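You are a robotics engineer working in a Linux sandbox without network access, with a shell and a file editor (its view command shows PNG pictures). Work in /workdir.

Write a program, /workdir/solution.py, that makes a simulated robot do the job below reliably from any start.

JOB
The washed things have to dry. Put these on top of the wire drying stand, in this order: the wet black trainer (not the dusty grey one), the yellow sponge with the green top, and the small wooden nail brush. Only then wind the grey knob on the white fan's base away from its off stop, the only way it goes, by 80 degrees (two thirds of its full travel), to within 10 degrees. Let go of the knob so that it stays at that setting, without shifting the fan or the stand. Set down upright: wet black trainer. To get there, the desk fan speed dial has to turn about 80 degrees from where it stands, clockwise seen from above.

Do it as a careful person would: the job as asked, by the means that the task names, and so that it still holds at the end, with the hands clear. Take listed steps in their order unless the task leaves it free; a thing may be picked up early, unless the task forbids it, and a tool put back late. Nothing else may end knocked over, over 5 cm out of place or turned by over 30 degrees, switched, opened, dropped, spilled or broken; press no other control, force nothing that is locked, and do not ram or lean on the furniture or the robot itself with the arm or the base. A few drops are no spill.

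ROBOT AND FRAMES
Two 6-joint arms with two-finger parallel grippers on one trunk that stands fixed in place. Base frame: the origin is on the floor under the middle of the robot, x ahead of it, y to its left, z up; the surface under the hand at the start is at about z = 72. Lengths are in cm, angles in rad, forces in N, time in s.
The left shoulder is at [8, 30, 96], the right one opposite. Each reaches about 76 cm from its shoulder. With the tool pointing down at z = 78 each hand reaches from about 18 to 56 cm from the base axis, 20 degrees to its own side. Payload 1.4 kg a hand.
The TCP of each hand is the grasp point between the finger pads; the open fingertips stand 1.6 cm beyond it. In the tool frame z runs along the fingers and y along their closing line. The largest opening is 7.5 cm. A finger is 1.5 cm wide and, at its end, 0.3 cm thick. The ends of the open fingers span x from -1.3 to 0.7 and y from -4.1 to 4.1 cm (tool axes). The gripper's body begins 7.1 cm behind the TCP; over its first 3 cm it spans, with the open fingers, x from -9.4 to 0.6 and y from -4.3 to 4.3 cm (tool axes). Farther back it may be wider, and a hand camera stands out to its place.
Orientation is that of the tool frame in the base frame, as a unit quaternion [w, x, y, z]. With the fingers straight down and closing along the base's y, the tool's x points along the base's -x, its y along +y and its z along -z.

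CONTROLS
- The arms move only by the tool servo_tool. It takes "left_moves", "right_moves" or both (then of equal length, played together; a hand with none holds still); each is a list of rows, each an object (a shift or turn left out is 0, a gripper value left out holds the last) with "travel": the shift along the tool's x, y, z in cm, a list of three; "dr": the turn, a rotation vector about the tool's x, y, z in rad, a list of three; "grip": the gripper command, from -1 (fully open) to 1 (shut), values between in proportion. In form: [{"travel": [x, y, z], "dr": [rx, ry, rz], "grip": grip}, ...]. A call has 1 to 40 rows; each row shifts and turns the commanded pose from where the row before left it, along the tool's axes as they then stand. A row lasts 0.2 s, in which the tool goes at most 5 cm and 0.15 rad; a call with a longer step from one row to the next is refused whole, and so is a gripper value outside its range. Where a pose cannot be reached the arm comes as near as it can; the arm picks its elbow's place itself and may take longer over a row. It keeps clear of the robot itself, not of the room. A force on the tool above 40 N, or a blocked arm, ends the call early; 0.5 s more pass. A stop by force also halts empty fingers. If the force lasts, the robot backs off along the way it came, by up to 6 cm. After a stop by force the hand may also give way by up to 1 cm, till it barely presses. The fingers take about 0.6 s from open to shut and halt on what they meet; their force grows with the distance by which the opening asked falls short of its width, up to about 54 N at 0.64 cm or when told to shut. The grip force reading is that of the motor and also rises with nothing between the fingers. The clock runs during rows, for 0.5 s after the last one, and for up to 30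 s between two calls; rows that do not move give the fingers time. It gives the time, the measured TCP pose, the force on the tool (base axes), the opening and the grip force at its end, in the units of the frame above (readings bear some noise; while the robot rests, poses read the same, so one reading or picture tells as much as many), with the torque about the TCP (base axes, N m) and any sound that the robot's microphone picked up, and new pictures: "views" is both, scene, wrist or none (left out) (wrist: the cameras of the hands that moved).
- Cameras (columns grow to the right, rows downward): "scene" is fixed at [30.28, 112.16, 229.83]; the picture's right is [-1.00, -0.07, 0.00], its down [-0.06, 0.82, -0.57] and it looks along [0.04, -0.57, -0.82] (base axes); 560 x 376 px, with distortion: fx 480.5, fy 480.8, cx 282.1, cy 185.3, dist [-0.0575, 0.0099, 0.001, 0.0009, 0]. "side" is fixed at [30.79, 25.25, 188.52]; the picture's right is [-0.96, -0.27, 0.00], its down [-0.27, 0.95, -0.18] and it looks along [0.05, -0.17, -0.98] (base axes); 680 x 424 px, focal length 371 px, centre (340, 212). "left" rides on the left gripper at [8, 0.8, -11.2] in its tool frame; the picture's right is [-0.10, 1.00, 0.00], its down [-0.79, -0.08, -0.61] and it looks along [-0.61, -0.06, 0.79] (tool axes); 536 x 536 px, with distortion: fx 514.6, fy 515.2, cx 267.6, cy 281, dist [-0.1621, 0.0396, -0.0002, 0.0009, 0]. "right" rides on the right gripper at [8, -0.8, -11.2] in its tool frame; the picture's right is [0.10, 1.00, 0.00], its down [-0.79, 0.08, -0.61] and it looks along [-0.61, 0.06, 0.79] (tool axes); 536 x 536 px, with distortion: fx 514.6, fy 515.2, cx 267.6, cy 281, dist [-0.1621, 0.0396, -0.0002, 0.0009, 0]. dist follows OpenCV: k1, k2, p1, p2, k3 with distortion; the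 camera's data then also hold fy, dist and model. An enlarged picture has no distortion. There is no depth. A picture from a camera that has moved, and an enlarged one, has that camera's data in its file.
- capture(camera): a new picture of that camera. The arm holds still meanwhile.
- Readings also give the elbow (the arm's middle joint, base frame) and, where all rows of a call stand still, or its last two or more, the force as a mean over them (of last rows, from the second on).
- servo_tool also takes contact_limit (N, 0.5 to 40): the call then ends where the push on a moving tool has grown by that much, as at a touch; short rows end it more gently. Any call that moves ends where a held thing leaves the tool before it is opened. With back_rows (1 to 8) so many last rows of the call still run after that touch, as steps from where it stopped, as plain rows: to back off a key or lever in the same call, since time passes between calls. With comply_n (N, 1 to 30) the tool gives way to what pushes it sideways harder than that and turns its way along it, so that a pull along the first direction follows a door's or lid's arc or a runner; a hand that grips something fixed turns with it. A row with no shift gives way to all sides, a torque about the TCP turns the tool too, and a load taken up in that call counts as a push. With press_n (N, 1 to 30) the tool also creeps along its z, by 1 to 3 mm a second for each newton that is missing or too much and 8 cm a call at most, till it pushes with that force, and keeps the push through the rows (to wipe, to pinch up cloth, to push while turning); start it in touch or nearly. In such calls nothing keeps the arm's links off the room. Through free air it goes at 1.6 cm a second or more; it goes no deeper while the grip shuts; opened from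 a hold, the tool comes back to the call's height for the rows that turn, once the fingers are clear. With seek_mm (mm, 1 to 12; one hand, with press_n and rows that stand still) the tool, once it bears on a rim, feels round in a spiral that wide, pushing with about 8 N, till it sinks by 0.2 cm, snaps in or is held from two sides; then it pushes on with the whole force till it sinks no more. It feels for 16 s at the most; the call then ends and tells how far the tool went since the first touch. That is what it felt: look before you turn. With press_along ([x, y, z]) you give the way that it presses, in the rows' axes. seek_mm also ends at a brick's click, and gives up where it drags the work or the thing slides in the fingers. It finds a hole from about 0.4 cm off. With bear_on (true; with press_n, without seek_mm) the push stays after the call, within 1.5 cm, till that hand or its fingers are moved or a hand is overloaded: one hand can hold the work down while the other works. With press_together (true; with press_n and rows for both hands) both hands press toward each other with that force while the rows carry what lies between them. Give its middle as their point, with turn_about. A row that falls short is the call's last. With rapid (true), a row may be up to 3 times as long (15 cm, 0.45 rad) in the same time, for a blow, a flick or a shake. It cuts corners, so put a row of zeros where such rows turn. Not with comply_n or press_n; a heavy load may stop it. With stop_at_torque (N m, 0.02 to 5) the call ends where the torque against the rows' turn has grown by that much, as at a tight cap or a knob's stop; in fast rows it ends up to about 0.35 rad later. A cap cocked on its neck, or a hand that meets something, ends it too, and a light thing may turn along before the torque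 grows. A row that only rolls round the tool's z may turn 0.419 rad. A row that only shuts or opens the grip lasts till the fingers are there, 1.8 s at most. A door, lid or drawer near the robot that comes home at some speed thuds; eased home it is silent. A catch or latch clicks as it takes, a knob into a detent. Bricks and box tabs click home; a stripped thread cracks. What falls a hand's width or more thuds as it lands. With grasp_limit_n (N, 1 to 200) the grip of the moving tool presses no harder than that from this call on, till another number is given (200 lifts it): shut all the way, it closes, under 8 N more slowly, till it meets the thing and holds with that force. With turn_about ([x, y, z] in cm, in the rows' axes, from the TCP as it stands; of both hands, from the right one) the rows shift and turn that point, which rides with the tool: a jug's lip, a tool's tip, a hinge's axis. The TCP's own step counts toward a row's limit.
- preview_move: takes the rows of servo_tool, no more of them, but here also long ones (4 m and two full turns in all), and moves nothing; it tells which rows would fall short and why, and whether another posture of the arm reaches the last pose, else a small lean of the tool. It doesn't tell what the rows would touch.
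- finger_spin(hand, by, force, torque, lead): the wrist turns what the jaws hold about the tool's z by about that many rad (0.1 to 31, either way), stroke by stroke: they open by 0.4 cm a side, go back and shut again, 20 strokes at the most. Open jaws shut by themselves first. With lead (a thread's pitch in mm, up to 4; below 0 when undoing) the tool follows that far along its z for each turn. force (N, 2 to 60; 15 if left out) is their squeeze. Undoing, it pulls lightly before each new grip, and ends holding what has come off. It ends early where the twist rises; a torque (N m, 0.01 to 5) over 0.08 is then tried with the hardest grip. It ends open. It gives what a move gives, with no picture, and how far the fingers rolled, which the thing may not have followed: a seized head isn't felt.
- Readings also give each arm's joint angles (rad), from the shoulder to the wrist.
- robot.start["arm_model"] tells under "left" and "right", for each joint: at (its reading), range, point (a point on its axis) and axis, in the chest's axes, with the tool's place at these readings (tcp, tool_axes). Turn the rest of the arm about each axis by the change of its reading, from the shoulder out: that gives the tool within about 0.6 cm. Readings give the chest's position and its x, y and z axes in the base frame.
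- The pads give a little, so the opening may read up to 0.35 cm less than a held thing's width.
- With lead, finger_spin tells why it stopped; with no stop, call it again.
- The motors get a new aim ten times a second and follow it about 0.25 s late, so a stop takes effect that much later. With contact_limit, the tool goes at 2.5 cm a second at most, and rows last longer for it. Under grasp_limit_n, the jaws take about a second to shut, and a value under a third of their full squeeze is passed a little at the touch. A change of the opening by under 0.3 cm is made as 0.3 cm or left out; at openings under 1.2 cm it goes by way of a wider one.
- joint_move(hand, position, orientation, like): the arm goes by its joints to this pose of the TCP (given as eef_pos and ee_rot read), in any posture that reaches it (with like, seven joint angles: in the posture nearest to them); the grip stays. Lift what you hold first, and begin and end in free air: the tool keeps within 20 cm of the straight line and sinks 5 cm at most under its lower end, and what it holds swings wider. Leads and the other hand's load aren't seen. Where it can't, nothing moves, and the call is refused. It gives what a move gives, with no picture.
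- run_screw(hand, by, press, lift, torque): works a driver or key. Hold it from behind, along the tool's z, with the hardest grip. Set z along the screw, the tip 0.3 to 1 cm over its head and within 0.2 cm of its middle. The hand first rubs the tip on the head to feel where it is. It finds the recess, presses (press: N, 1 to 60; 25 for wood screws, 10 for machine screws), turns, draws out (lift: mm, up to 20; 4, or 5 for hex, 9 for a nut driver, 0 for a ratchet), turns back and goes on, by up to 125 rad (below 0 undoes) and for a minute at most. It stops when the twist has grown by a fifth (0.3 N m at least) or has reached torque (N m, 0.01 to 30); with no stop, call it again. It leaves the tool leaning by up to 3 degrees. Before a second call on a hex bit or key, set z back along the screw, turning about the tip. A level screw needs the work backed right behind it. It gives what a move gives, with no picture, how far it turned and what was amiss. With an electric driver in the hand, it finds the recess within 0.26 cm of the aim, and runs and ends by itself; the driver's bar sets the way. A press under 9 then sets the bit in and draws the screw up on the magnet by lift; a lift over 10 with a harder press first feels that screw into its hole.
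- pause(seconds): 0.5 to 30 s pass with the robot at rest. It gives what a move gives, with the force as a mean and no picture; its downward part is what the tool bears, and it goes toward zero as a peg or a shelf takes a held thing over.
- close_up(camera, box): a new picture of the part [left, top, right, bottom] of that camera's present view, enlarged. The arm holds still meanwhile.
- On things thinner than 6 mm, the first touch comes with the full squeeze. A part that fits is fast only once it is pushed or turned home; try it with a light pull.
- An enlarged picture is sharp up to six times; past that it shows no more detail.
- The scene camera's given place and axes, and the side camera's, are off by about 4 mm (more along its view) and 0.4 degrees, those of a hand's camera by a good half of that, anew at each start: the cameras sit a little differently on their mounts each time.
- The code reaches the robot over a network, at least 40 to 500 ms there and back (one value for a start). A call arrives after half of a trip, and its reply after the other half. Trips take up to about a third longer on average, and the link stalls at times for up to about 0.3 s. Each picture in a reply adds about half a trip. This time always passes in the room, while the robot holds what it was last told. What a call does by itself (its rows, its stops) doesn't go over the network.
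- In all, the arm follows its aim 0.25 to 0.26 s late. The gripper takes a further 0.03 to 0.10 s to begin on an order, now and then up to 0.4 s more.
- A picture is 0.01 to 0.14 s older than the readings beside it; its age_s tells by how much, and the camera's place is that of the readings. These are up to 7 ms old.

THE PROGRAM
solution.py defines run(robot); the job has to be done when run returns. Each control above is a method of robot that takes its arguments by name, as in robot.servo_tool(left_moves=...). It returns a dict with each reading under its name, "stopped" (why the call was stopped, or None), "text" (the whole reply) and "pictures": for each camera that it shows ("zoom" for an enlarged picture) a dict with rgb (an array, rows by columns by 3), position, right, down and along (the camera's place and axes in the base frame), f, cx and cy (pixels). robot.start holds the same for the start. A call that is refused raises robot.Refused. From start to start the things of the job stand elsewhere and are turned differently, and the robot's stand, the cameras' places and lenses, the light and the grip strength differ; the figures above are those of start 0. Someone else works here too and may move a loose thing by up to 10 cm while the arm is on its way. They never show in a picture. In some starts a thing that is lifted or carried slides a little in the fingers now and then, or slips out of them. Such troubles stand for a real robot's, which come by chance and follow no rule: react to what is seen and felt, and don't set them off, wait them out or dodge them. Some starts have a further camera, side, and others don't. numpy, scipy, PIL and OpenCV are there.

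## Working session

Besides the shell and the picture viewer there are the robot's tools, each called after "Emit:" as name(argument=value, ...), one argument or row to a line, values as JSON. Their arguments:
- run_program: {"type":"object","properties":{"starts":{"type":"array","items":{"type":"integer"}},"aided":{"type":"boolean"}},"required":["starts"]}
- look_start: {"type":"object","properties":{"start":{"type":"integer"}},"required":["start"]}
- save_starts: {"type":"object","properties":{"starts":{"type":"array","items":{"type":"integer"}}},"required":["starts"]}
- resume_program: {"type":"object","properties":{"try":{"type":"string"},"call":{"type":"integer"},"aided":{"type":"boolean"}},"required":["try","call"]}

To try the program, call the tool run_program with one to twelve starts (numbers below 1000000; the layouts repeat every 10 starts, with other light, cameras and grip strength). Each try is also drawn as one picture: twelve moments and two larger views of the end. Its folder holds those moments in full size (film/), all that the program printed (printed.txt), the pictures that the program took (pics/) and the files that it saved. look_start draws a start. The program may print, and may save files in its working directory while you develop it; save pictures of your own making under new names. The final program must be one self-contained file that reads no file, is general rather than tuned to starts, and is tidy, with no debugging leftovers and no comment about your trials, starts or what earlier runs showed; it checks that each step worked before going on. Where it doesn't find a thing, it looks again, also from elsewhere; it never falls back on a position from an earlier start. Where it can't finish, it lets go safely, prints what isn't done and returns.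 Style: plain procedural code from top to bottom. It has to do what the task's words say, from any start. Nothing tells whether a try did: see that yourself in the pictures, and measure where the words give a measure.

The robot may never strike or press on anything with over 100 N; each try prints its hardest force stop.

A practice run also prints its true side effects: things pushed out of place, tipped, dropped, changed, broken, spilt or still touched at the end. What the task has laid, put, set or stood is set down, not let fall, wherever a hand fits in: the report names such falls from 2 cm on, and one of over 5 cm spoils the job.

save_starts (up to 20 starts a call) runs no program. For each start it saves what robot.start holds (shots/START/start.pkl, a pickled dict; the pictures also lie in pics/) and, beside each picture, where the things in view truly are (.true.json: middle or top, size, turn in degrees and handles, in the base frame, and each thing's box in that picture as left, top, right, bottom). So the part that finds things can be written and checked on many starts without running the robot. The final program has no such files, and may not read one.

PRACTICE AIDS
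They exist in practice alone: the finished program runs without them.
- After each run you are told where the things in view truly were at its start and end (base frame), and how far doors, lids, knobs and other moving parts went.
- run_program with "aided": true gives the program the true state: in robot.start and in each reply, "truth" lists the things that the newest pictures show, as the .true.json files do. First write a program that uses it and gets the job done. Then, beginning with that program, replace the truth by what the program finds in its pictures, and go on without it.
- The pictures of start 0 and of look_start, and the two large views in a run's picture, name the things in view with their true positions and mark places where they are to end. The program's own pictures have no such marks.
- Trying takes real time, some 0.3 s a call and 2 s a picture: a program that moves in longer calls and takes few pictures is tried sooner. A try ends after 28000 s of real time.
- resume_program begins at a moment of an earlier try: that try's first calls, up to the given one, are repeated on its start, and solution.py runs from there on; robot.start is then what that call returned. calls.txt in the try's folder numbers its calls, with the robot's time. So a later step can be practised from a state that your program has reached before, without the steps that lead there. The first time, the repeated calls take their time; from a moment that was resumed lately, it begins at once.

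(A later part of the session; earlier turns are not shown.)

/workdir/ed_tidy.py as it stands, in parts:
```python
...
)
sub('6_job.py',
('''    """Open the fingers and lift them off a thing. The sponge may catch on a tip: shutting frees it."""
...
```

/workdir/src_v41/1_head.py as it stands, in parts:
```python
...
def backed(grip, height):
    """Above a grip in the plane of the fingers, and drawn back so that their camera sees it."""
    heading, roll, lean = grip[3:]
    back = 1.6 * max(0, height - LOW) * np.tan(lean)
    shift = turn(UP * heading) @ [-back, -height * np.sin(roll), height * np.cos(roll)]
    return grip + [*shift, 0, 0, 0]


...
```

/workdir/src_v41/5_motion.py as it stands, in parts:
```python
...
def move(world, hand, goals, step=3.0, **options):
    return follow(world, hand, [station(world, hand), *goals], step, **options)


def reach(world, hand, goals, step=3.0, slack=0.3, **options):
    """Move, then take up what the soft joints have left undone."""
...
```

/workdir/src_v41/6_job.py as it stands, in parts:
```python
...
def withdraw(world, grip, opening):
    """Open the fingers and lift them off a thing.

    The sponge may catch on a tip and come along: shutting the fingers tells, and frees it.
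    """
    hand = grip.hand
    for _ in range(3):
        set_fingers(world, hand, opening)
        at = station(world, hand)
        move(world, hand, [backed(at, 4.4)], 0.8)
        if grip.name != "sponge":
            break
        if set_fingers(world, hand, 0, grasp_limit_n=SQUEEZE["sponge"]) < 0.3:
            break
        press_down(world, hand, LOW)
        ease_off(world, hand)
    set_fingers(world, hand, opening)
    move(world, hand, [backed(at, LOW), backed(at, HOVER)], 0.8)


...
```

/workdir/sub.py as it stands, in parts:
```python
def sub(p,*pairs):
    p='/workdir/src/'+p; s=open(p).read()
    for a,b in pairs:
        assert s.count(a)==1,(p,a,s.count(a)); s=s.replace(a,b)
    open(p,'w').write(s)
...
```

View /workdir/runs/101_start1020/film.png

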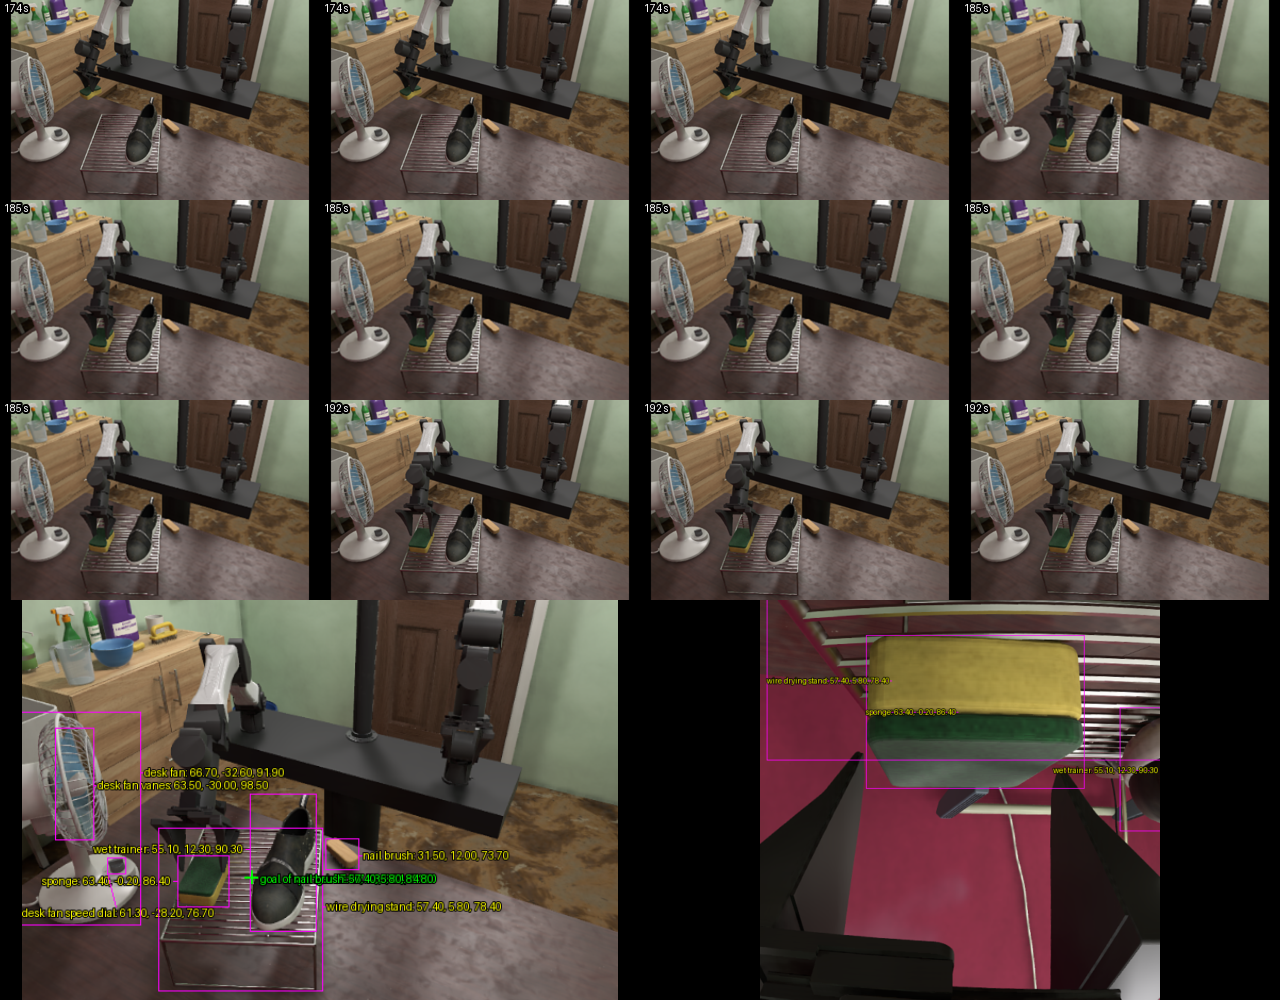

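```bash
cd /workdir; python3 - <<'E'
import glob,re
rows=[]
for d in sorted(glob.glob('runs/0[3-9]*')):
    try: L=open(d+'/log.txt').read().split('\n')
    except: continue
    # sponge check: 'grip 1.00' after a 'grip -1.00' with PRESS earlier
    state=None
    for i,l in enumerate(L):
        if '== plan' in l: state=l.split()[2]
        if state=='sponge' and 'grip 1.00' in l:
            prev=[x for x in L[max(0,i-25):i] if re.match(r'\s*[\d.]+ [lr] n',x)]
            if len(prev)>2 and 'grip -' in prev[-2] and any('PRESS' in x for x in prev[-10:]):
                t=l.split(); z=float(t[7]); w=float(t[12])
                zrel=float(prev[-2].split()[7])
                rows.append((d[5:],zrel,z,w,'STOP' in l))
print(len(rows))
import numpy as np
z=np.array([r[2] for r in rows]); zr=np.array([r[1] for r in rows])
print(np.percentile(zr,[0,5,25,50,75,95,100]),np.percentile(z,[0,5,25,50,75,95,100]),np.percentile(z-zr,[0,5,25,50,75,95,100]))
for r in rows:
    if r[3]>0.25 or r[4] or r[2]<90.3: print(r)
E
```

```text
139
[73.7  74.99 86.9  87.5  87.9  88.5  90.7 ] [74.1  75.69 90.05 91.   91.55 92.21 95.2 ] [-1.   -0.22  2.9   3.5   3.9   4.3   4.5 ]
('041_start122', 86.9, 89.4, 0.0, False)
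('041_start126', 86.5, 89.8, 0.0, False)
('042_start122', 87.0, 89.7, 0.0, False)
('045_start139', 76.1, 76.7, 0.0, False)
('045_start139', 76.1, 75.7, 0.0, False)
('045_start139', 76.1, 75.5, 0.0, False)
('045_start139', 76.1, 75.9, 0.0, False)
('045_start139', 76.0, 75.8, 0.0, False)
('045_start139', 76.1, 75.7, 0.0, False)
('045_start139', 76.0, 76.1, 0.0, False)
('045_start139', 76.1, 75.6, 0.0, False)
('045_start139', 76.1, 75.6, 0.0, False)
('045_start139', 76.0, 76.0, 0.0, False)
('045_start139', 76.0, 75.8, 0.0, False)
('045_start139', 76.1, 75.6, 0.0, False)
('048_start139', 75.3, 79.2, 0.0, False)
('048_start139', 75.1, 74.1, 1.84, False)
('048_start139', 75.0, 75.8, 0.61, False)
('048_start139', 74.9, 75.3, 0.0, False)
('052_start139', 74.2, 77.2, 0.0, False)
('052_start139', 77.4, 81.5, 0.0, False)
('052_start139', 74.5, 74.5, 0.0, False)
('055_start139', 73.7, 77.2, 0.0, False)
('057_start145', 74.8, 78.2, 0.0, False)
('059_start142', 86.6, 89.6, 0.0, False)
('059_start152', 87.0, 90.1, 0.02, False)
('060_start162', 86.7, 89.4, 0.0, False)
('060_start163', 88.2, 90.0, 2.79, False)
('062_start172', 87.2, 89.9, 0.0, False)
('062_start177', 87.9, 89.9, 2.98, False)
('071_start182', 87.4, 89.8, 2.14, False)
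('075_start202', 87.3, 90.1, 0.0, False)
('075_start212', 86.7, 89.6, 2.54, False)
('081_start223', 74.5, 78.9, 0.0, False)
('081_start228', 74.6, 79.0, 0.0, False)
('082_start232', 87.0, 89.7, 0.0, False)
('082_start236', 86.6, 90.1, 0.06, False)
('082_start237', 88.2, 90.2, 2.73, False)
('095_start266', 86.6, 90.0, 0.0, False)
```

```bash
cd /workdir; for r in 060_start163 062_start177 071_start182 075_start212 082_start237; do echo "#### $r"; awk '/== plan sponge/{f=1} /== plan brush/{f=0} f' runs/$r/log.txt | awk '/PRESS/{g=1} g' | cut -c1-130 | head -34; done
```

```text
#### 060_start163
 188.4 r n20 PRESS 66.2 -4.3 87.8 19.8 0.3 51.3 w 4.99 F [1 1 3]  
      truth sponge [66.9, -4.0, 86.5]   
 190.6 r n8 PRESS 66.4 -4.2 87.5 19.8 0.3 52.1 w 4.99 F [-8 -3  4]  
 191.4 r n1  66.4 -4.2 87.5 19.8 0.3 52.1 w 4.99 F [-6 -1  2]  
      truth sponge [66.9, -4.1, 86.6]   
 192.2 r n1  66.3 -4.2 87.7 19.8 0.3 51.7 w 4.99 F [-7 -4  2]  
      truth sponge [66.8, -4.1, 86.7]   
 193.0 r n1  66.2 -4.3 87.9 19.8 0.2 51.1 w 4.99 F [-11  -4   0]  
      truth sponge [67.2, -3.9, 86.4]   
 194.8 r n1 grip -1.00 66.4 -4.1 88.2 19.8 0.4 51.9 w 7.49 F [1 0 0]  
 196.6 r n6  65.5 -4.7 89.2 19.8 0.1 50.9 w 7.49 F [-1  0 -2]  
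      truth sponge [67.3, -4.0, 86.6]   
 200.6 r n1 grip 1.00 65.6 -4.5 90.0 19.9 0.3 51.2 w 2.79 F [4 2 0]  
      truth sponge [68.2, -3.6, 86.5]   
 205.2 r n20 PRESS 66.5 -4.2 89.3 19.9 0.5 55.2 w 2.81 F [-4 -2  4]  
      truth sponge [68.5, -3.5, 86.5]   
 207.4 r n8 PRESS 66.8 -4.1 89.2 19.9 0.7 56.5 w 2.81 F [2 0 4]  
 208.2 r n1  66.8 -4.1 89.2 19.9 0.7 56.5 w 2.81 F [-3 -1  3]  
 208.9 r n1  66.7 -4.1 89.2 19.9 0.6 56.2 w 2.81 F [-4 -1  3]  
 209.7 r n1  66.6 -4.2 89.3 19.8 0.6 55.8 w 2.81 F [-5 -2  1]  
      truth sponge [68.4, -3.5, 86.5]   
 210.5 r n1  66.5 -4.2 89.5 19.9 0.6 55.3 w 2.81 F [-5 -1  1]  
      truth sponge [68.4, -3.5, 86.4]   
 211.7 r n1 grip -1.00 65.9 -4.5 88.5 20.0 0.4 52.7 w 7.45 F [-3 -1  0]  
 213.5 r n6  65.8 -4.5 91.5 19.8 0.3 51.3 w 7.45 F [-5 -2 -2]  
 218.9 r n1 grip 1.00 65.8 -4.5 91.8 19.9 0.4 51.4 w 0.0 F [4 2 0]  
 220.1 r n1 grip -1.00 65.9 -4.6 91.8 19.9 0.4 51.4 w 7.47 F [ 0  0 -1]  
 223.3 r n13  59.4 -7.1 96.7 20.0 0.2 52.2 w 7.47 F [10  3  2]  
   fit sponge #19 q -0.03 up [ 0. -0.] moved 3.5 err [ -3.6   1.4  -0.  -11.4] tilt None
   path 40.9 -19.6 98.3 5.6 0.1 34.3 > 21.8 -32.4 99.9 -9.3 0.0 15.8 > 21.0 -33.0 100.0 -10.0 0.0 15.0
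 228.0 r n17  21.0 -32.8 100.2 -10.0 0.0 16.4 w 7.47 F [ 3 -1  2]  
   fit sponge #20 q 0.90 up [ 0. -0.] moved 4.1 err [ 0.9  0.7 -0.  -0.5] tilt None
#### 062_start177
 144.9 r n20 PRESS 61.3 -3.6 87.6 4.9 0.5 43.6 w 5.02 F [-4 -1  3]  
      truth sponge [62.1, -4.0, 86.4]   
 147.1 r n8 PRESS 61.5 -3.5 87.4 4.9 0.7 44.3 w 5.05 F [2 1 6]  
 147.9 r n1  61.5 -3.6 87.5 4.8 0.6 44.4 w 5.05 F [-2 -2  3]  
 148.7 r n1  61.4 -3.6 87.6 4.8 0.5 44.0 w 5.02 F [-10  -5   1]  
      truth sponge [62.5, -3.8, 86.4]   
 150.5 r n1 grip -1.00 61.7 -3.6 87.9 4.6 0.8 44.9 w 7.5 F [1 0 0]  
 152.3 r n6  60.6 -3.9 89.2 4.9 0.4 43.9 w 7.5 F [ 1  0 -3]  
      truth sponge [62.6, -4.0, 86.6]   
 155.9 r n1 grip 1.00 60.8 -3.9 89.9 4.8 0.5 44.2 w 2.98 F [-6 -3 -3]  
      truth sponge [63.3, -3.7, 86.5]   
 160.4 r n20 PRESS 61.6 -3.5 89.2 4.7 1.7 47.2 w 2.98 F [3 1 4]  
      truth sponge [63.5, -3.6, 86.4]   
 162.6 r n8 PRESS 61.7 -3.4 89.0 4.6 1.8 48.0 w 2.98 F [6 4 5]  
      truth sponge [63.5, -3.6, 86.5]   
 163.4 r n1  61.7 -3.4 89.1 4.6 1.9 47.9 w 2.98 F [0 1 3]  
 164.2 r n1  61.7 -3.4 89.2 4.6 1.7 47.8 w 2.98 F [-7 -4  2]  
      truth sponge [63.5, -3.7, 86.5]   
 164.9 r n1  61.5 -3.5 89.4 4.6 1.5 47.2 w 2.98 F [-6 -4  0]  
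      truth sponge [63.6, -3.6, 86.4]   
 166.4 r n1 grip -1.00 61.6 -3.5 89.6 4.5 1.5 47.6 w 7.5 F [3 2 1]  
 168.2 r n6  61.1 -3.8 92.9 4.5 0.9 45.4 w 7.5 F [-7 -4 -1]  
 173.4 r n1 grip 1.00 61.1 -3.8 93.0 4.6 0.8 45.2 w 0.0 F [-6 -3 -2]  
 175.6 r n1 grip -1.00 61.1 -3.8 93.0 4.5 0.7 45.4 w 7.44 F [0 0 1]  
 178.6 r n12  56.1 -4.2 97.2 4.9 1.3 46.4 w 7.44 F [6 3 1]  
   fit sponge #17 q 0.20 up [0. 0.] moved 2.6 err [-1.3  1.  -0.   5.8] tilt None
   path 39.6 -17.7 98.5 -2.1 0.6 31.6 > 21.8 -32.4 99.9 -9.7 0.0 15.7 > 21.0 -33.0 100.0 -10.0 0.0 15.0
 183.5 r n17  21.1 -32.8 100.1 -10.5 0.3 16.2 w 7.44 F [-1  0  0]  
   fit sponge #19 q 0.72 up [0. 0.] moved 2.4 err [-0.5 -0.  -0.   0.3] tilt None
#### 071_start182
 199.5 r n20 PRESS 63.6 -2.2 87.7 33.0 -0.2 51.0 w 4.9 F [6 2 2]  
      truth sponge [64.6, -1.4, 86.5]   
 201.8 r n8 PRESS 63.9 -2.2 87.2 32.9 -0.3 51.9 w 4.9 F [-2  0  4]  
 202.8 r n1  63.9 -2.2 87.3 32.9 -0.3 51.9 w 4.9 F [-8 -3  2]  
      truth sponge [64.5, -1.5, 86.6]   
 203.7 r n1  63.8 -2.1 87.4 32.9 -0.2 51.6 w 4.9 F [-4 -1  2]  
      truth sponge [64.5, -1.5, 86.7]   
 204.6 r n1  63.7 -2.2 87.6 33.0 -0.2 51.0 w 4.9 F [-7 -4  1]  
      truth sponge [64.5, -1.5, 86.4]   
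 205.7 r n1 grip -1.00 63.5 -2.3 87.4 33.1 0.0 50.2 w 7.5 F [-4 -1  1]  
 207.7 r n6  62.9 -2.6 89.0 33.0 0.3 47.5 w 7.5 F [ 2  2 -2]  
      truth sponge [64.6, -1.4, 86.7]   
 212.1 r n1 grip 1.00 63.1 -2.5 89.8 33.3 0.2 48.2 w 2.14 F [-10  -4  -2]  
      truth sponge [66.9, -4.1, 86.4]   
 212.8 r n20 PRESS 63.1 -2.4 89.8 33.4 0.2 48.2 w 0.85 F [-3 -2 -1] STOP stopped in row 1 (right hand): the held thing left the to
 213.9 r n1  63.0 -2.4 90.0 33.3 0.2 48.0 w 0.0 F [-11  -6  -3]  
 214.8 r n1  63.1 -2.3 90.5 33.4 0.2 48.1 w 0.0 F [ 0  0 -1]  
 216.1 r n1 grip -1.00 63.1 -2.3 90.7 33.4 0.2 48.1 w 7.47 F [-1 -1  0]  
 218.1 r n6  63.1 -2.5 94.9 33.3 0.2 48.1 w 7.47 F [-13  -6  -4]  
 223.5 r n1 grip 1.00 63.1 -2.3 95.2 33.5 0.2 48.3 w 0.0 F [-3 -1 -1]  
 225.0 r n1 grip -1.00 63.1 -2.4 95.2 33.5 0.2 48.3 w 7.5 F [-3 -2  0]  
 227.8 r n10  58.2 -5.4 98.7 33.0 0.3 47.5 w 7.5 F [8 4 3]  
   fit sponge #24 q 0.38 up [0. 0.] moved 3.6 err [-2.6 -1.  -0.  -9.5] tilt None
   path 40.4 -18.6 99.3 12.4 0.2 32.0 > 21.5 -32.6 100.0 -9.4 0.0 15.5 > 21.0 -33.0 100.0 -10.0 0.0 15.0
 232.9 r n17  21.5 -33.6 100.3 -10.0 -0.1 15.9 w 7.5 F [2 0 1]  
   fit sponge #26 q 0.81 up [0. 0.] moved 3.8 err [ 0.4  0.3 -0.  -0.2] tilt None
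#### 075_start212
 144.6 r n20 PRESS 64.9 -2.7 87.5 32.6 -0.5 51.2 w 4.99 F [-7 -3  3]  
      truth sponge [65.1, -2.5, 86.5]   
 147.0 r n8 PRESS 65.1 -2.6 87.2 32.6 -0.5 52.1 w 4.99 F [-8 -4  5]  
 147.9 r n1  65.1 -2.6 87.2 32.6 -0.5 52.1 w 4.99 F [-4 -2  3]  
      truth sponge [65.0, -2.5, 86.5]   
 148.8 r n1  65.0 -2.6 87.4 32.7 -0.5 51.7 w 4.99 F [-7 -3  0]  
      truth sponge [65.0, -2.5, 86.4]   
 149.9 r n1 grip -1.00 64.6 -2.8 86.7 32.7 -0.2 49.9 w 7.49 F [-7 -3  0]  
 151.8 r n6  64.2 -3.0 88.7 32.7 0.2 47.6 w 7.49 F [-4 -2 -3]  
      truth sponge [65.1, -2.2, 86.7]   
 156.1 r n1 grip 1.00 64.4 -2.8 89.6 33.1 -0.0 48.5 w 2.54 F [5 2 0]  
      truth sponge [66.0, -1.8, 86.6]   
 160.8 r n20 PRESS 65.4 -2.3 88.7 33.1 -0.7 52.7 w 2.57 F [-2 -2  4]  
      truth sponge [66.2, -1.7, 86.5]   
 163.1 r n8 PRESS 65.7 -2.2 88.6 33.2 -0.8 53.7 w 2.54 F [5 2 6]  
 164.0 r n1  65.6 -2.2 88.6 33.2 -0.8 53.5 w 2.54 F [-1 -1  2]  
      truth sponge [66.1, -1.7, 86.5]   
 164.9 r n1  65.5 -2.2 88.7 33.1 -0.7 53.1 w 2.54 F [1 0 2]  
 165.9 r n1  65.4 -2.3 88.9 33.2 -0.6 52.5 w 2.54 F [1 1 1]  
      truth sponge [66.1, -1.7, 86.4]   
 167.0 r n1 grip -1.00 64.7 -2.6 88.1 33.1 -0.3 50.3 w 7.49 F [0 0 1]  
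 168.9 r n6  64.4 -2.6 90.8 33.3 0.1 48.4 w 7.49 F [ 2  0 -2]  
 174.4 r n1 grip 1.00 64.5 -2.7 91.3 33.2 0.0 48.8 w 0.0 F [2 1 0]  
 175.7 r n1 grip -1.00 64.5 -2.7 91.3 33.1 0.1 48.8 w 7.49 F [0 0 0]  
 178.8 r n12  59.3 -5.8 96.0 33.0 -0.4 49.4 w 7.49 F [7 4 1]  
   fit sponge #21 q 0.32 up [-0. -0.] moved 1.8 err [-0.4 -0.5 -0.  -3.4] tilt None
   path 40.9 -18.9 97.9 12.3 -0.2 32.9 > 21.7 -32.5 99.9 -9.2 0.0 15.7 > 21.0 -33.0 100.0 -10.0 0.0 15.0
 183.5 r n17  21.4 -33.4 100.2 -9.9 0.2 16.4 w 7.49 F [2 1 2]  
   fit sponge #23 q 0.76 up [-0. -0.] moved 2.7 err [ 0.4  0.2 -0.   1.1] tilt None
#### 082_start237
 102.6 r n20 PRESS 61.6 -2.6 87.8 24.3 -0.1 44.0 w 5.12 F [2 1 4]  
      truth sponge [62.5, -2.7, 86.4]   
 104.8 r n8 PRESS 61.8 -2.5 87.7 24.3 -0.1 44.5 w 5.12 F [3 2 5]  
 105.6 r n1  61.8 -2.5 87.7 24.3 -0.1 44.5 w 5.12 F [-4 -2  2]  
 106.4 r n1  61.7 -2.6 87.9 24.4 -0.0 44.1 w 5.12 F [-6 -3  1]  
      truth sponge [62.7, -2.6, 86.4]   
 108.2 r n1 grip -1.00 62.0 -2.6 88.2 24.1 -0.1 44.9 w 7.5 F [0 0 0]  
 110.0 r n6  61.0 -3.1 89.5 24.0 -0.1 43.8 w 7.5 F [-5 -3 -2]  
      truth sponge [62.8, -2.5, 86.6]   
 114.0 r n1 grip 1.00 61.0 -3.0 90.2 24.0 -0.0 44.2 w 2.73 F [-2 -1 -2]  
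      truth sponge [63.6, -2.1, 86.5]   
 118.6 r n20 PRESS 62.0 -2.5 89.6 24.2 0.2 47.6 w 2.42 F [3 2 4]  
      truth sponge [63.8, -2.1, 86.5]   
 120.8 r n8 PRESS 62.1 -2.5 89.4 24.1 0.1 48.2 w 2.42 F [2 2 5]  
 121.5 r n1  62.0 -2.4 89.6 24.1 0.1 48.2 w 2.42 F [2 1 3]  
      truth sponge [63.7, -2.1, 86.5]   
 122.3 r n1  62.0 -2.5 89.5 24.1 0.2 47.9 w 2.42 F [-1  0  2]  
 123.1 r n1  61.8 -2.6 89.8 24.1 0.0 47.3 w 2.42 F [-2 -2  1]  
      truth sponge [63.7, -2.1, 86.4]   
 124.3 r n1 grip -1.00 61.6 -2.7 89.6 24.0 0.1 46.6 w 7.48 F [0 0 1]  
 126.1 r n6  61.1 -2.9 92.5 24.2 0.0 44.6 w 7.48 F [-5 -2 -2]  
 131.5 r n1 grip 1.00 61.2 -2.9 92.7 24.1 -0.0 44.7 w 0.0 F [-2  0  0]  
 132.7 r n1 grip -1.00 61.2 -2.9 92.9 24.1 0.0 44.9 w 7.46 F [-2  0 -1]  
 135.7 r n12  56.8 -5.0 97.5 24.2 -0.0 45.6 w 7.46 F [11  4  1]  
   fit sponge #17 q 0.44 up [-0. -0.] moved 1.7 err [-1.  -0.5 -0.  -0.7] tilt None
   path 39.4 -18.6 98.7 7.6 -0.0 30.8 > 21.7 -32.5 100.0 -9.4 0.0 15.6 > 21.0 -33.0 100.0 -10.0 0.0 15.0
 140.1 r n17  21.0 -32.9 100.2 -10.0 0.3 16.1 w 7.46 F [3 2 0]  
   fit sponge #19 q 0.74 up [-0. -0.] moved 0.7 err [-0.4 -0.3 -0.   0.8] tilt None
```

```bash
cd /workdir; python3 - <<'E'
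from sub import *
sub('6_job.py',("        move(world, hand, [backed(at, 4.4)], 0.8)\n","        reach(world, hand, [backed(at, 4.4)], 0.8, slack=0.5)\n"))
E
cat > nudge.py <<'E'
import glob,re,sys
import numpy as np
K={'trainer':'wet trainer','sponge':'sponge','brush':'nail brush'}
for d in sorted(sum((glob.glob('runs/%s*'%p) for p in sys.argv[1:]),[])):
    try: L=open(d+'/log.txt').read().split('\n')
    except: continue
    cur=None; last={}; out=[]; released=False; t=0
    for i,l in enumerate(L):
        m=re.match(r'\s*([\d.]+) [lr] n',l)
        if m: t=float(m.group(1))
        if '== plan' in l: cur=K[l.split()[2]]; released=False; pressed=False
        if 'fit foot' in l: cur='desk fan speed dial'; released=False
        if 'PRESS' in l: pressed=True
        if cur and 'grip -' in l and pressed and cur in K.values(): released=True
        m=re.match(r'\s+truth (.*?) \[(.*?)\]',l)
        if m:
            n=m.group(1); p=np.array(eval(m.group(2)))
            if n in last:
                dd=np.linalg.norm(p-last[n])
                if dd>0.55 and (n!=cur or released or n=='desk fan speed dial'): out.append('%s%s %.1f@%d'%(n.split()[-1],'*' if n==cur else '',dd,t))
            last[n]=p
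    if out: print(d[5:],' '.join(out[:9]))
E
python3 nudge.py 059 060 062 07 082 095 097
```

```text
060_start162 sponge* 0.6@150
060_start163 sponge* 1.0@200
062_start173 brush* 1.5@726
062_start177 sponge* 0.8@155
062_start178 trainer 0.7@317 sponge 1.0@317
070_start178 trainer 3.0@375 sponge 3.2@375 brush* 5.7@505
071_start182 sponge* 3.6@212
075_start212 sponge* 1.0@156
075_start219 trainer 0.8@233 brush* 0.9@259
082_start230 brush* 0.6@264
082_start237 sponge* 0.9@114
082_start258 trainer 0.6@586 sponge 0.6@586 stand 0.6@586
095_start267 trainer 0.7@161 trainer 0.7@164 trainer 0.6@166
```

```bash
cd /workdir; awk '$1+0>=130 && $1+0<=175 {f=1} $1+0>175{f=0} f' runs/095_start267/log.txt | cut -c1-170; grep "== plan" runs/095_start267/log.txt; echo; awk '$1+0>=355 && $1+0<=385 {f=1} $1+0>385{f=0} f' runs/070_start178/log.txt | cut -c1-170
```

```text
 130.4 r n8 PRESS 60.9 -2.4 87.7 5.6 0.7 44.1 w 4.96 F [1 0 4]  
      truth sponge [61.8, -2.7, 86.4]   
 131.4 r n1  60.9 -2.3 87.9 5.4 0.9 44.4 w 4.96 F [-3 -2  2]  
 132.4 r n1  60.9 -2.3 88.0 5.5 0.8 44.4 w 4.96 F [-2 -2  1]  
      truth sponge [61.8, -2.6, 86.4]   
 133.6 r n1 grip -1.00 60.5 -2.6 87.7 5.5 0.2 43.0 w 7.49 F [-2 -2  1]  
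 135.6 r n6  60.4 -2.7 91.5 5.5 -0.1 42.1 w 7.49 F [-13  -8  -3]  
 141.1 r n1 grip 1.00 60.3 -2.7 91.6 5.5 -0.1 42.1 w 0.0 F [-1 -1  0]  
 142.5 r n1 grip -1.00 60.3 -2.7 91.5 5.6 -0.2 42.1 w 7.49 F [ 0 -2  0]  
 145.2 r n10  55.7 -3.0 95.1 5.7 0.0 41.8 w 7.49 F [7 4 2]  
   fit sponge #20 q 0.56 up [-0. -0.] moved 1.9 err [ 0.1 -0.2 -0.  -5.1] tilt None
   path 39.5 -17.1 97.4 -1.6 0.0 29.2 > 22.2 -32.0 99.8 -9.5 0.0 15.9 > 21.0 -33.0 100.0 -10.0 0.0 15.0
 150.4 r n17  20.8 -32.8 100.2 -10.3 -0.0 16.2 w 7.49 F [4 2 2]  
   fit sponge #22 q 0.71 up [-0. -0.] moved 1.0 err [ 0.5 -0.4 -0.   0.8] tilt None
== plan brush ('left', '33.8 16.4 74.3 -27.9 0.0 28.0', '1.4', '->', '50.3 2.7 87.1 15.7 0.0 28.0', '12.3')
 155.5 l n1 grip -1.00 21.2 33.4 100.1 9.6 0.0 16.0 w 7.49 F [-1  0 -1]  
   path 21.8 32.5 99.1 7.4 0.0 16.8 > 23.7 29.6 95.9 0.4 0.0 18.9 > 31.3 17.7 82.8 -27.9 0.0 28.0
 158.8 l n10  31.3 17.8 83.0 -27.2 -0.5 28.2 w 7.49 F [-2  1  1]  
   fit brush #23 q 0.96 up [0. 0.] moved 0.8 err [ 0.8 -1.   0.1 -0.1] tilt 0
 161.1 l n5  33.5 16.7 80.0 -28.4 -0.0 27.3 w 7.49 F [-4  3  2]  
      truth wet trainer [54.1, 14.7, 90.3] 152.0 0 
      truth sponge [61.8, -2.7, 86.4]   
 162.5 l n2  34.7 16.3 79.8 -28.2 0.4 28.2 w 7.49 F [-2  1  4]  
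   fit brush #24 q 0.95 up [0. 0.] moved 0.2 err [ 0.7 -0.8  0.1 -0.2] tilt 0
 164.1 l n1 grip -0.65 34.7 16.3 79.8 -28.2 0.2 28.4 w 6.21 F [-3  1  3]  
      truth wet trainer [54.7, 14.4, 90.3] 151.0 0 
      truth sponge [61.9, -2.7, 86.4]   
 166.2 l n7  35.3 16.1 78.9 -28.1 0.4 29.6 w 6.18 F [-1  1  5]  
   aside -0.02
      truth wet trainer [55.0, 13.9, 90.3] 148.0 0 
      truth wire drying stand [58.1, 5.5, 78.4] 83.0 0 
 168.5 l n5  34.8 16.3 74.6 -28.4 0.1 28.3 w 6.21 F [1 0 2]  
   target 34.5 16.6 74.4 -28.2 0.0 28.0
      truth nail brush [36.4, 15.9, 73.7] 152.0 0 
 171.8 l n1 grip 1.00 34.7 16.2 74.5 -28.7 -0.1 28.5 w 3.58 F [0 0 1]  
      truth nail brush [35.5, 16.5, 77.7] 152.0 2 
 173.7 l n6  34.0 16.9 78.7 -28.1 -0.1 26.5 w 3.58 F [ 0 -1 -6]  
      truth nail brush [35.9, 16.3, 78.7] 152.0 1 
 174.9 l n2  34.4 16.7 79.7 -28.1 -0.0 28.1 w 3.58 F [-2  0 -4]  
      truth nail brush [34.0, 17.3, 82.4] 152.0 0 
== plan trainer ('left', '50.3 37.7 77.8 -9.9 8.0 40.0', '3.6', '->', '62.2 13.5 90.6 -35.7 8.0 40.0', '2.6')
== plan sponge ('right', '44.7 -23.9 74.3 -9.3 0.0 42.0', '2.9', '->', '60.5 -1.5 87.1 23.7 0.0 42.0', '13.8')
== plan sponge ('right', '44.7 -23.9 74.3 -9.3 0.0 42.0', '2.9', '->', '60.3 -2.9 87.1 4.8 0.0 42.0', '13.7')
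== plan brush ('left', '33.8 16.4 74.3 -27.9 0.0 28.0', '1.4', '->', '50.3 2.7 87.1 15.7 0.0 28.0', '12.3')

 360.7 l n11  21.0 32.9 100.2 10.0 0.4 14.5 w 7.49 F [ 0 -2  0]  
== plan brush RIGHTING ('left', '27.4 1.0 74.1 -133.1 15.0 28.0', '-8.2', '->', '49.0 45.0 74.1 20.0 0.0 28.0', '1.2')
 364.1 l n1 grip -1.00 21.0 32.9 100.2 10.0 0.4 14.5 w 7.49 F [ 0 -1  1]  
   path 21.3 32.3 100.5 6.5 0.4 14.5 > 22.4 26.4 102.5 -24.3 7.7 17.6 > 27.7 4.5 82.3 -133.1 15.0 28.0
 369.8 l n22  27.6 4.7 82.4 -132.7 15.2 27.8 w 7.49 F [-2  2  1]  
   fit brush #24 q 0.58 up [ 0. -0.] moved 1.2 err [-1.   0.5  3.3  4.2] tilt 180
 371.8 l n5  26.3 1.3 80.0 -131.5 15.3 28.7 w 7.49 F [0 3 1]  
 372.6 l n1  26.1 0.9 79.2 -130.7 14.9 27.7 w 7.49 F [0 2 2]  
   fit brush #25 q 0.56 up [ 0. -0.] moved 0.5 err [-0.8  0.4  3.3  1.3] tilt 180
 373.9 l n1 grip -0.65 26.1 0.9 79.1 -130.7 14.7 27.6 w 6.16 F [-2  2  1]  
      truth wet trainer [52.2, 9.1, 90.3] -20.0 0 
      truth sponge [43.5, -1.5, 86.4]   
 375.7 l n6  26.5 0.7 78.3 -133.6 15.0 27.4 w 6.16 F [-2  2  4]  
   aside -0.01
      truth wet trainer [55.0, 8.1, 90.3] -18.0 0 
      truth sponge [46.5, -2.6, 86.4]   
      truth wire drying stand [52.9, 2.6, 78.4] 178.0 0 
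 377.8 l n5  27.4 -0.2 74.3 -134.1 15.4 27.2 w 6.16 F [-3  2  3]  
   target 27.3 -0.1 74.1 -133.7 15.0 28.0
      truth nail brush [28.6, -0.5, 73.9] 43.0 172 
 380.4 l n1 grip 1.00 27.5 -0.6 74.3 -134.0 16.3 28.0 w 3.65 F [ 0 -1  0]  
      truth nail brush [27.1, 1.3, 78.0] 44.0 174 
 382.2 l n6  26.1 1.1 78.5 -133.7 13.9 27.9 w 3.61 F [ 2 -2 -4]  
   path 33.2 19.4 104.3 -48.4 13.9 27.9 > 40.4 29.0 93.0 -26.1 6.9 28.0 > 49.0 45.0 78.8 20.0 0.0 28.0
      truth nail brush [47.1, 44.4, 78.7] -163.0 169 
```

```bash
cd /workdir; cat src/4_plan.py
```

```text
# ---------------------------------------------------------------- planning

# Heights over a grip: where the hand arrives, turns straight down and is lined up.
HOVER, LOW, OVER = 8.5, 5.2, 3.8
# How far a thing may slide down in the fingers.
SAG = {"trainer": 3.5, "sponge": 1.0, "brush": 1.0}
# Hand poses before the knob: distance back from it, height over the table, lean in degrees.
KNOB_GRIP = (0.45, 5.05, 65)
KNOB_ABOVE = (1.2, 5.6, 65)
KNOB_ENTRY = (3.6, 6.6, 64)
KNOB_NEAR = (5.0, 8.5, 45)
KNOB_FAR = (10.0, 12.5, 20)
# In tool axes: a hand's camera, and the direction in which the fingers hide least from it.
HAND_CAMERA = np.array([8.0, 0, -11.2])
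CLEAR_SIGHT = np.array([-0.47, 0, 0.88])


def outermost(name):
    """A few points of the model that span nearly all of it."""
    reaches = CORNERS[name] / np.ptp(CORNERS[name], axis=0) @ block(*[(-1, 0, 1)] * 3).T
    return CORNERS[name][np.unique(reaches.argmax(0))]


def solids_of(name, place):
    if name == "stand":
        # Fingertips may go a little way under its top, between the legs and over their rails.
        ends, sides = ([14.7, 15.3], [-14.7, -15.3]), ([12.2, 12.8], [-12.2, -12.8])
        core = np.vstack([block([-15.3, 15.3], [-12.8, 12.8], [12.2, 12.8]),
                          block([-11, 11], [-8.5, 8.5], [0])])
        legs = [block(xs, ys, [0, 12.8]) for xs in ends for ys in sides]
        rails = [block(xs, [-12.8, 12.8], [0, 0.5]) for xs in ends]
        return [apply(place, solid) for solid in [core, *legs, *rails]]
    if name == "fan":
        return [apply(place, part) for _, part in MODELS[name]]
    return [apply(place, outermost(name) * [1, 1, 1.2 if name == "trainer" else 1])]


def gap_meter(solids):
    """A function that gives the distance from points to the nearest of these convex solids."""
    faces = [np.unique(ConvexHull(solid).equations.round(3), axis=0) for solid in solids]

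    def gap(points):
        columns = points.reshape(-1, 3).T
        gaps = [(planes[:, :3] @ columns + planes[:, 3:]).max(0) for planes in faces]
        return np.min(gaps, 0).reshape(points.shape[:-1])
    return gap


def obstacles(world, without=(), more=()):
    solids = [solid for name, place in world.places.items() if name not in without
              for solid in solids_of(name, place)]
    return gap_meter([TRUNK_ZONE, *solids, *more])


def ball_gaps(gap, stations, balls):
    """Gap of each of the hand's balls at each station, to the obstacles and to the table."""
    points = stations[:, None, :3] + balls[:, :3] @ tool_axes(stations).transpose(0, 2, 1)
    return gap(points) - balls[:, 3], points[..., 2] - TABLE_Z - balls[:, 3]


def arm_gaps(gap, hand, stations):
    links, spare = arm_posture(hand, stations)
    return gap(links[:, :5]) - 4.0, spare


def room(gap, hand, stations, balls):
    """The least gap between the obstacles and the hand or arm along a list of stations.

    Each entry of the list may also hold many stations: the result then holds as many gaps.
    """
    flat = np.reshape(stations, (-1, 6))
    gaps = np.hstack([ball_gaps(gap, flat, balls)[0], arm_gaps(gap, hand, flat)[0]])
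    return gaps.min(1).reshape(np.shape(stations)[:-1]).min(0)


def load_balls(grip, sag=0.0):
    """The held thing, in tool axes, as balls of no size."""
    points = apply(grip.in_hand, outermost(grip.name)) - sag * UP @ tool_axes(grip.aligned)
    return np.pad(points, [(0, 0), (0, 1)])


def plan_path(world, hand, goal, balls):
    """Stations from where the hand is to the goal, by way of two points that keep it clear."""
    # The arms keep clear of each other by themselves, but know nothing of a load.
    idle = [apply(tool_place(station(world, other)), hand_balls(OPEN)[:, :3])
            for other in SHOULDERS if world.held and other != hand]
    start, gap = station(world, hand), obstacles(world, more=idle)

    def gaps_along(path):
        to_things, to_table = ball_gaps(gap, path, balls)
        to_arm, spare = arm_gaps(gap, hand, path)
        return np.hstack([np.minimum(to_things, to_table + 1), to_arm, 2 + spare[:, None]])

    def merit(vias):
        legs = [start, *vias, goal]
        path = np.vstack([np.linspace(a, b, 9)[:-1] for a, b in zip(legs, legs[1:])] + [goal])
        gaps = gaps_along(path)
        wanted = np.minimum(3.5, np.linspace(gaps[0], gaps[-1], len(path)).clip(0.5) + 1)
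        length = np.linalg.norm(np.diff(path, axis=0) * [1, 1, 1, 15, 40, 25], axis=1).sum()
        # A load that slips out near the table's edge would fall to the floor.
        by_edge = (29 - path[:, 0]).clip(0) * bool(world.held)
        return -((wanted - gaps).clip(0).max(1) ** 2 + 0.03 * by_edge ** 2).sum() - 0.05 * length

    top = max(start[2], goal[2])
    tries = [np.array([raised(a, top + rise - a[2]) for a in np.linspace(start, goal, 11)[picks]])
             for rise in (0, 5, 10, 16) for picks in ([0, 10], [3, 7], [0, 5], [5, 10])]
    vias = max(tries, key=merit)
    leaning = 0 if world.held else 0.2
    change, _ = climb(lambda x: merit(vias + x.reshape(2, 6)), [4, 4, 4, 0.3, 0, leaning] * 2, 300)
    vias = vias + change.reshape(2, 6)
    gaps = gaps_along(route([start, *vias, goal], 1.0))[:-1]
    # What is too close at the start has to come clear along the way.
    least = np.minimum(-0.5, gaps[0] - 0.6 + 0.3 * np.arange(len(gaps))[:, None])
    return [*vias, goal] if (gaps > least).all() else None


def trainer_grips(place):
    """One finger goes inside the collar. Both are rolled to match its wall, which leans inward."""
    leans, twists = (3, 12, 22, 28, 34, 40), range(-20, 21, 10)
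    for side, way, lean, twist in product((1, -1), (1, -1), leans, twists):
        heading = wrap(bearing(place[:3, 1] * side * way) - np.pi / 2)
        point = apply(place, [-5.45, 2.5 * side, 5.8]) - 0.075 * (32 - lean) * unit(heading)
        aligned = np.array([*point, heading, way * 8 * DEG, lean * DEG])
        yield SimpleNamespace(
            kind=(side, way, lean), station=aligned + [0, 0, 0, twist * DEG, 0, 0], aligned=aligned,
            width=0.9, opening=4.4, vaults=False, merit=-abs(lean - 27) / 15 - abs(twist) / 10)


def block_grips(name, place):
    """Grips across a block; in a tight place twisted, rolled aside or near its end.

    It may be set down with a little more or less lean, since it then swings level in the fingers.
    What lies on its side is held by the fingertips. What is upside down can make a vault
    if it is held by its near end with much lean.
    """
    corners = TOE_CAP if name == "trainer" else CORNERS[name]
    heights = apply(place, corners)[:, 2]
    middle = apply(place, (corners.min(0) + corners.max(0)) / 2)
    tilts = (0, -14, 14) if is_upright(place) else [0]
    if is_upside_down(place):
        lowest, depth, backs = heights.min() + 1.9, np.inf, (0, 2.6)
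    else:
        lowest, depth, backs = heights.min() + 2.3, 1.5 if is_upright(place) else 0.5, (0, 1.5, 3)
    for axis, width in zip(place[:3, :3].T, np.ptp(corners, axis=0)):
        if abs(axis[2]) > 0.7 or width > OPEN - 1:
            continue
        opening = min(OPEN, width + 2.6)
        twists = (0, -15, 15) if opening < OPEN else [0]
        rolls = (0, -15, 15, -28, 28) if opening < OPEN else (0, -18, 18)
        for way, lean, back, twist, roll, tilt in product(
                (1, -1), range(0, 50, 7), backs, twists, rolls, tilts):
            heading = wrap(bearing(axis * way) - np.pi / 2)
            middle[2] = max(lowest, heights.max() - depth - abs(roll) / 30)
            square = np.array([*(middle - back * unit(heading)), heading, 0, lean * DEG])
            lower_finger = (opening / 2 + 0.3) * np.sin(abs(roll) * DEG)
            vaults = is_upside_down(place) and back > 0 and lean > 40 and not roll
            yield SimpleNamespace(
                kind=lean + tilt, width=width, opening=opening, vaults=vaults,
                station=backed(square + np.array([0, 0, 0, twist, roll, 0]) * DEG,
                               max(0, lower_finger - 0.65)),
                aligned=square + np.array([0, 0, 0, 0, roll / 2, tilt]) * DEG,
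                merit=(lean / 6 if vaults else -((lean - 23) / 15) ** 2 - back ** 2 / 8)
                - abs(twist) / 10 - abs(roll) / 7 - abs(tilt) / 7)


def clear_grips(world, name, without=()):
    """The grips that a hand can reach and has room for, best first; of each kind only the best.

    Closing fingers turn the thing into line with them: it is then held as from "aligned".
    """
    place, gap, best = world.places[name], obstacles(world, (name, *without)), {}
    by_collar = name == "trainer" and is_upright(place)
    grips = list(trainer_grips(place) if by_collar else block_grips(name, place))
    descents = np.array([backed(grip.station, height)
                         for height in (0, 2.5, LOW, HOVER) for grip in grips])
    balls = hand_balls(max(grip.opening for grip in grips))
    to_hand = ball_gaps(gap, descents, balls)[0].min(1)
    by_trunk = ball_gaps(gap_meter([TRUNK_ZONE]), descents[:len(grips)], balls)[0].min(1) < 0
    for hand in SHOULDERS:
        to_arm, spares = arm_gaps(gap, hand, descents)
        clears = np.minimum(to_hand, to_arm.min(1)).reshape(4, -1).min(0)
        for grip, clear, spare, tight in zip(grips, clears, spares.reshape(4, -1).min(0), by_trunk):
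            merit = grip.merit + 0.5 * min(spare, 3) + min(clear, 3) + 3 * min(clear - 1.5, 0)
            merit -= 5 * (tight + sum(distance(grip.station, at) < 2 for at in world.failed[hand]))
            in_reach = spare > 0.5 and np.linalg.norm(grip.station[:3] - SHOULDERS[hand]) < 66
            rival = best.get((hand, grip.kind))
            if clear > -0.7 and in_reach and (not rival or merit > rival.merit):
                best[hand, grip.kind] = SimpleNamespace(**{
                    **vars(grip), "name": name, "hand": hand, "merit": merit, "clear": clear,
                    "in_hand": np.linalg.inv(tool_place(grip.aligned)) @ place})
    return sorted(best.values(), key=lambda grip: -grip.merit)[:16]


def spots_for(world, grips):
    """Ways to set a thing on the stand from these grips: the best for each place and direction."""
    name, stand = grips[0].name, world.places["stand"]
    grid = apply(stand, block(np.arange(-13.5, 14, 1.5), np.arange(-12, 13, 1.5), [0]))
    # Margins to the stand's edge: the least and an ample one for the rim, the least for the middle.
    least, ample, central = (-5, 1.0, 5) if name == "trainer" else (0, 2.5, 2.5)
    knob_hand = np.vstack([apply(tool_place(at), hand_balls(OPEN)[:, :3])
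                           for at in knob_stations(world.places["fan"])])
    found = []
    for grip in grips:
        headings = bearing(stand[:3, 3] - SHOULDERS[grip.hand]) + np.arange(-80, 81, 10) * DEG
        spots = np.array([[*point, heading, *grip.aligned[4:]]
                          for point, heading in product(grid, headings)])
        points = load_balls(grip)[:, :3] @ tool_axes(spots).transpose(0, 2, 1)
        spots[:, 2] = STAND_Z - points[..., 2].min(1)
        points += spots[:, None, :3]
        inside, middles = stand_margin(world, points).min(1), points.mean(1)
        spare = np.minimum(arm_posture(grip.hand, spots)[1],
                           arm_posture(grip.hand, raised(spots, SAG[name] + 4))[1])
        wires_crossed = np.ptp(points @ stand[:3, 0], axis=1) / 1.5
        to_knob_hand = np.linalg.norm(middles[:, None] - knob_hand, axis=-1).min(1)
        merits = (grip.merit + 2 * np.minimum(inside, ample) + np.minimum(spare, 2)
                  + np.minimum(wires_crossed, 4) + np.minimum(to_knob_hand - 11, 0))
        for later in THINGS[THINGS.index(name) + 1:]:
            # Leave room over what still lies on the table, in case that is moved toward the stand.
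            apart = np.linalg.norm((points - world.places[later][:3, 3])[..., :2], axis=-1).min(1)
            merits += (0.25 if name == "trainer" else 0.1) * np.minimum(apart - 18, 0)
        usable = (inside > least) & (stand_margin(world, middles) > central) & (spare > 0.7)
        for i in np.flatnonzero(usable):
            cell = (*(middles[i, :2] // 2.8), spots[i, 3] // (30 * DEG))
            found.append((merits[i], cell, grip, spots[i]))

    gap, best = obstacles(world, (name, "stand")), {}
    for merit, cell, grip, spot in sorted(found, key=lambda entry: -entry[0]):
        if cell not in best:
            balls = np.vstack([hand_balls(release_opening(grip)), load_balls(grip)])
            way_out = np.array([spot, backed(spot, LOW), backed(spot, HOVER)])
            clear = room(gap, grip.hand, way_out, balls)
            best[cell] = clear > 0.7 and SimpleNamespace(
                grip=grip, station=spot, place=tool_place(spot) @ grip.in_hand,
                merit=merit + crowding(clear),
                balls=np.vstack([np.column_stack([apply(tool_place(at), balls[:, :3]), balls[:, 3]])
                                 for at in (spot, way_out[2], grip.station)]))
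    return list(filter(None, best.values()))


def release_opening(grip):
    return min(grip.opening, grip.width + (3.5 if grip.name == "trainer" else 1.5))


def crowding(gap):
    return np.minimum(gap - 3, 0) - 20 * (gap < 0.7)


def plan_spot(world, grips):
    """Choose a grip and a spot on the stand that also leave room for the things still to come."""
    first = THINGS.index(grips[0].name)
    choices = [spots_for(world, grips)]
    if not choices[0]:
        return None
    for later in range(first + 1, len(THINGS)):
        grips = clear_grips(world, THINGS[later], without=THINGS[first:later])
        choices.append(grips and spots_for(world, grips))
    choices = list(filter(None, choices))

    def conflicts(earlier, later):
        gap = gap_meter(solids_of(earlier[0].grip.name, np.eye(4)))
        balls = np.array([spot.balls for spot in later], np.float32)
        return np.array([crowding((gap(apply(np.linalg.inv(spot.place), balls[..., :3]))
                                   - balls[..., 3]).min(1)) for spot in earlier])

    merits = [np.array([spot.merit for spot in spots]) for spots in choices]
    if len(choices) == 2:
        merits[0] += (conflicts(*choices) + merits[1]).max(1)
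    if len(choices) == 3:
        rest = conflicts(*choices[1:]) + merits[1][:, None] + merits[2]
        merits[0] += [(rest + second[:, None] + third).max() for second, third in
                      zip(conflicts(choices[0], choices[1]), conflicts(choices[0], choices[2]))]
    return choices[0][merits[0].argmax()]


def vault(start):
    """Stations that swing the hand over the lower end of what it holds, till that lies flat."""
    x, y, z, heading, roll, lean = start.T
    radius = z - TABLE_Z - 0.6
    return [np.stack([x + radius * np.sin(angle) * np.cos(heading),
                      y + radius * np.sin(angle) * np.sin(heading),
                      TABLE_Z + 2.2 + (radius - 2.2) * np.cos(angle),
                      heading, roll, lean * np.cos(0.75 * angle)], -1)
            for angle in np.array([0, 20, 45, 70, 90]) * DEG]


def plan_righting(world, grips):
    """Choose a grip and a free spot on the table, for what can't go on the stand as it lies.

    From its side it is rolled over an edge, from upside down it is stood on end for a vault.
    Otherwise it is only brought to where there is more room, a small thing toward the other hand.
    """
    name, found = grips[0].name, []
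    gap = obstacles(world, [name])
    for grip in grips:
        rise = (tool_place(grip.aligned) @ grip.in_hand)[2, 2]
        rolls = (70, -70, 77, -77, 84, -84) if name == "trainer" else (60, -60)
        turns = product(rolls if abs(rise) < 0.8 else [0], [-98 * grip.vaults])
        spots = np.array([[x, y, 0, heading * DEG, roll * DEG, grip.aligned[5] + pitch * DEG]
                          for x, y, heading, (roll, pitch) in product(
                              range(34, 60, 5), range(-35, 50, 5), range(-120, 121, 20), turns)])
        axes = tool_axes(spots)
        points = spots[:, None, :3] + load_balls(grip)[:, :3] @ axes.transpose(0, 2, 1)
        spots[:, 2] = TABLE_Z - points[..., 2].min(1)
        drawn_out = spots - np.pad(9 * axes[..., 2], [(0, 0), (0, 3)])
        ways = np.array([raised(spots, 8), *(vault(spots) if grip.vaults else [spots, drawn_out])])
        spare = np.min([arm_posture(grip.hand, way)[1] for way in ways], 0)
        gains = axes[:, 2] @ grip.in_hand[:3, 2] - rise
        picks = (spare > 0.7) & (gains > -0.3) & within(points, (31, 66), (-38, 55)).all(1)
        if picks.any():
            balls = np.vstack([hand_balls(release_opening(grip)), load_balls(grip)])
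            clear = room(gap, grip.hand, ways[:, picks], balls)
            askew = abs(wrap(spots[:, 3] - bearing(spots[:, :3] - SHOULDERS[grip.hand])))
            merits = (grip.merit + np.minimum(spare, 3) - 3 * askew
                      + gains * (30 if name == "trainer" else 8))[picks]
            merits += 0.7 * np.minimum(clear, 9)
            if rise > 0.8 and name != "trainer":
                merits -= 0.2 * spots[picks, 1] * np.sign(SHOULDERS[grip.hand][1])
            found += [SimpleNamespace(grip=grip, station=spot, merit=merit)
                      for spot, merit in zip(spots[picks][clear > 2], merits[clear > 2])]
    return max(found, key=lambda spot: spot.merit, default=None)


def plan_outlook(world, point):
    """A hand and a station from which its camera has this point well in view."""
    gap, best, best_merit = obstacles(world), None, -np.inf
    for hand, lean, away, swing in product(SHOULDERS, (-15, 0, 15, 30), (44, 38, 32), (0, -30, 30)):
        at = np.array([0, 0, 0, bearing(point - SHOULDERS[hand]) + swing * DEG, 0, lean * DEG])
        at[:3] = point - apply(tool_place(at), HAND_CAMERA + away * CLEAR_SIGHT)
        merit = away / 4 - lean / 15 - abs(swing) / 30
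        if (merit > best_merit and at[0] < 42 and at[2] > STAND_Z + 6
                and arm_posture(hand, at[None])[1] > 1
                and room(gap, hand, at[None], hand_balls(OPEN)) > 3):
            best, best_merit = (hand, at), merit
    return best


def knob_station(fan, back, height, lean, swing=0.0):
    """The hand before the knob, pointing at it from so many degrees of swing off the fan's axis."""
    spot = KNOB - back * unit(swing * DEG) + height * UP
    return station_of(fan @ tool_place(np.array([*spot, swing * DEG, 0, lean * DEG])))


def knob_stations(fan):
    return [knob_station(fan, *KNOB_GRIP, swing) for swing in (-12, 12)] + [
        knob_station(fan, *KNOB_NEAR), knob_station(fan, *KNOB_FAR)]
```

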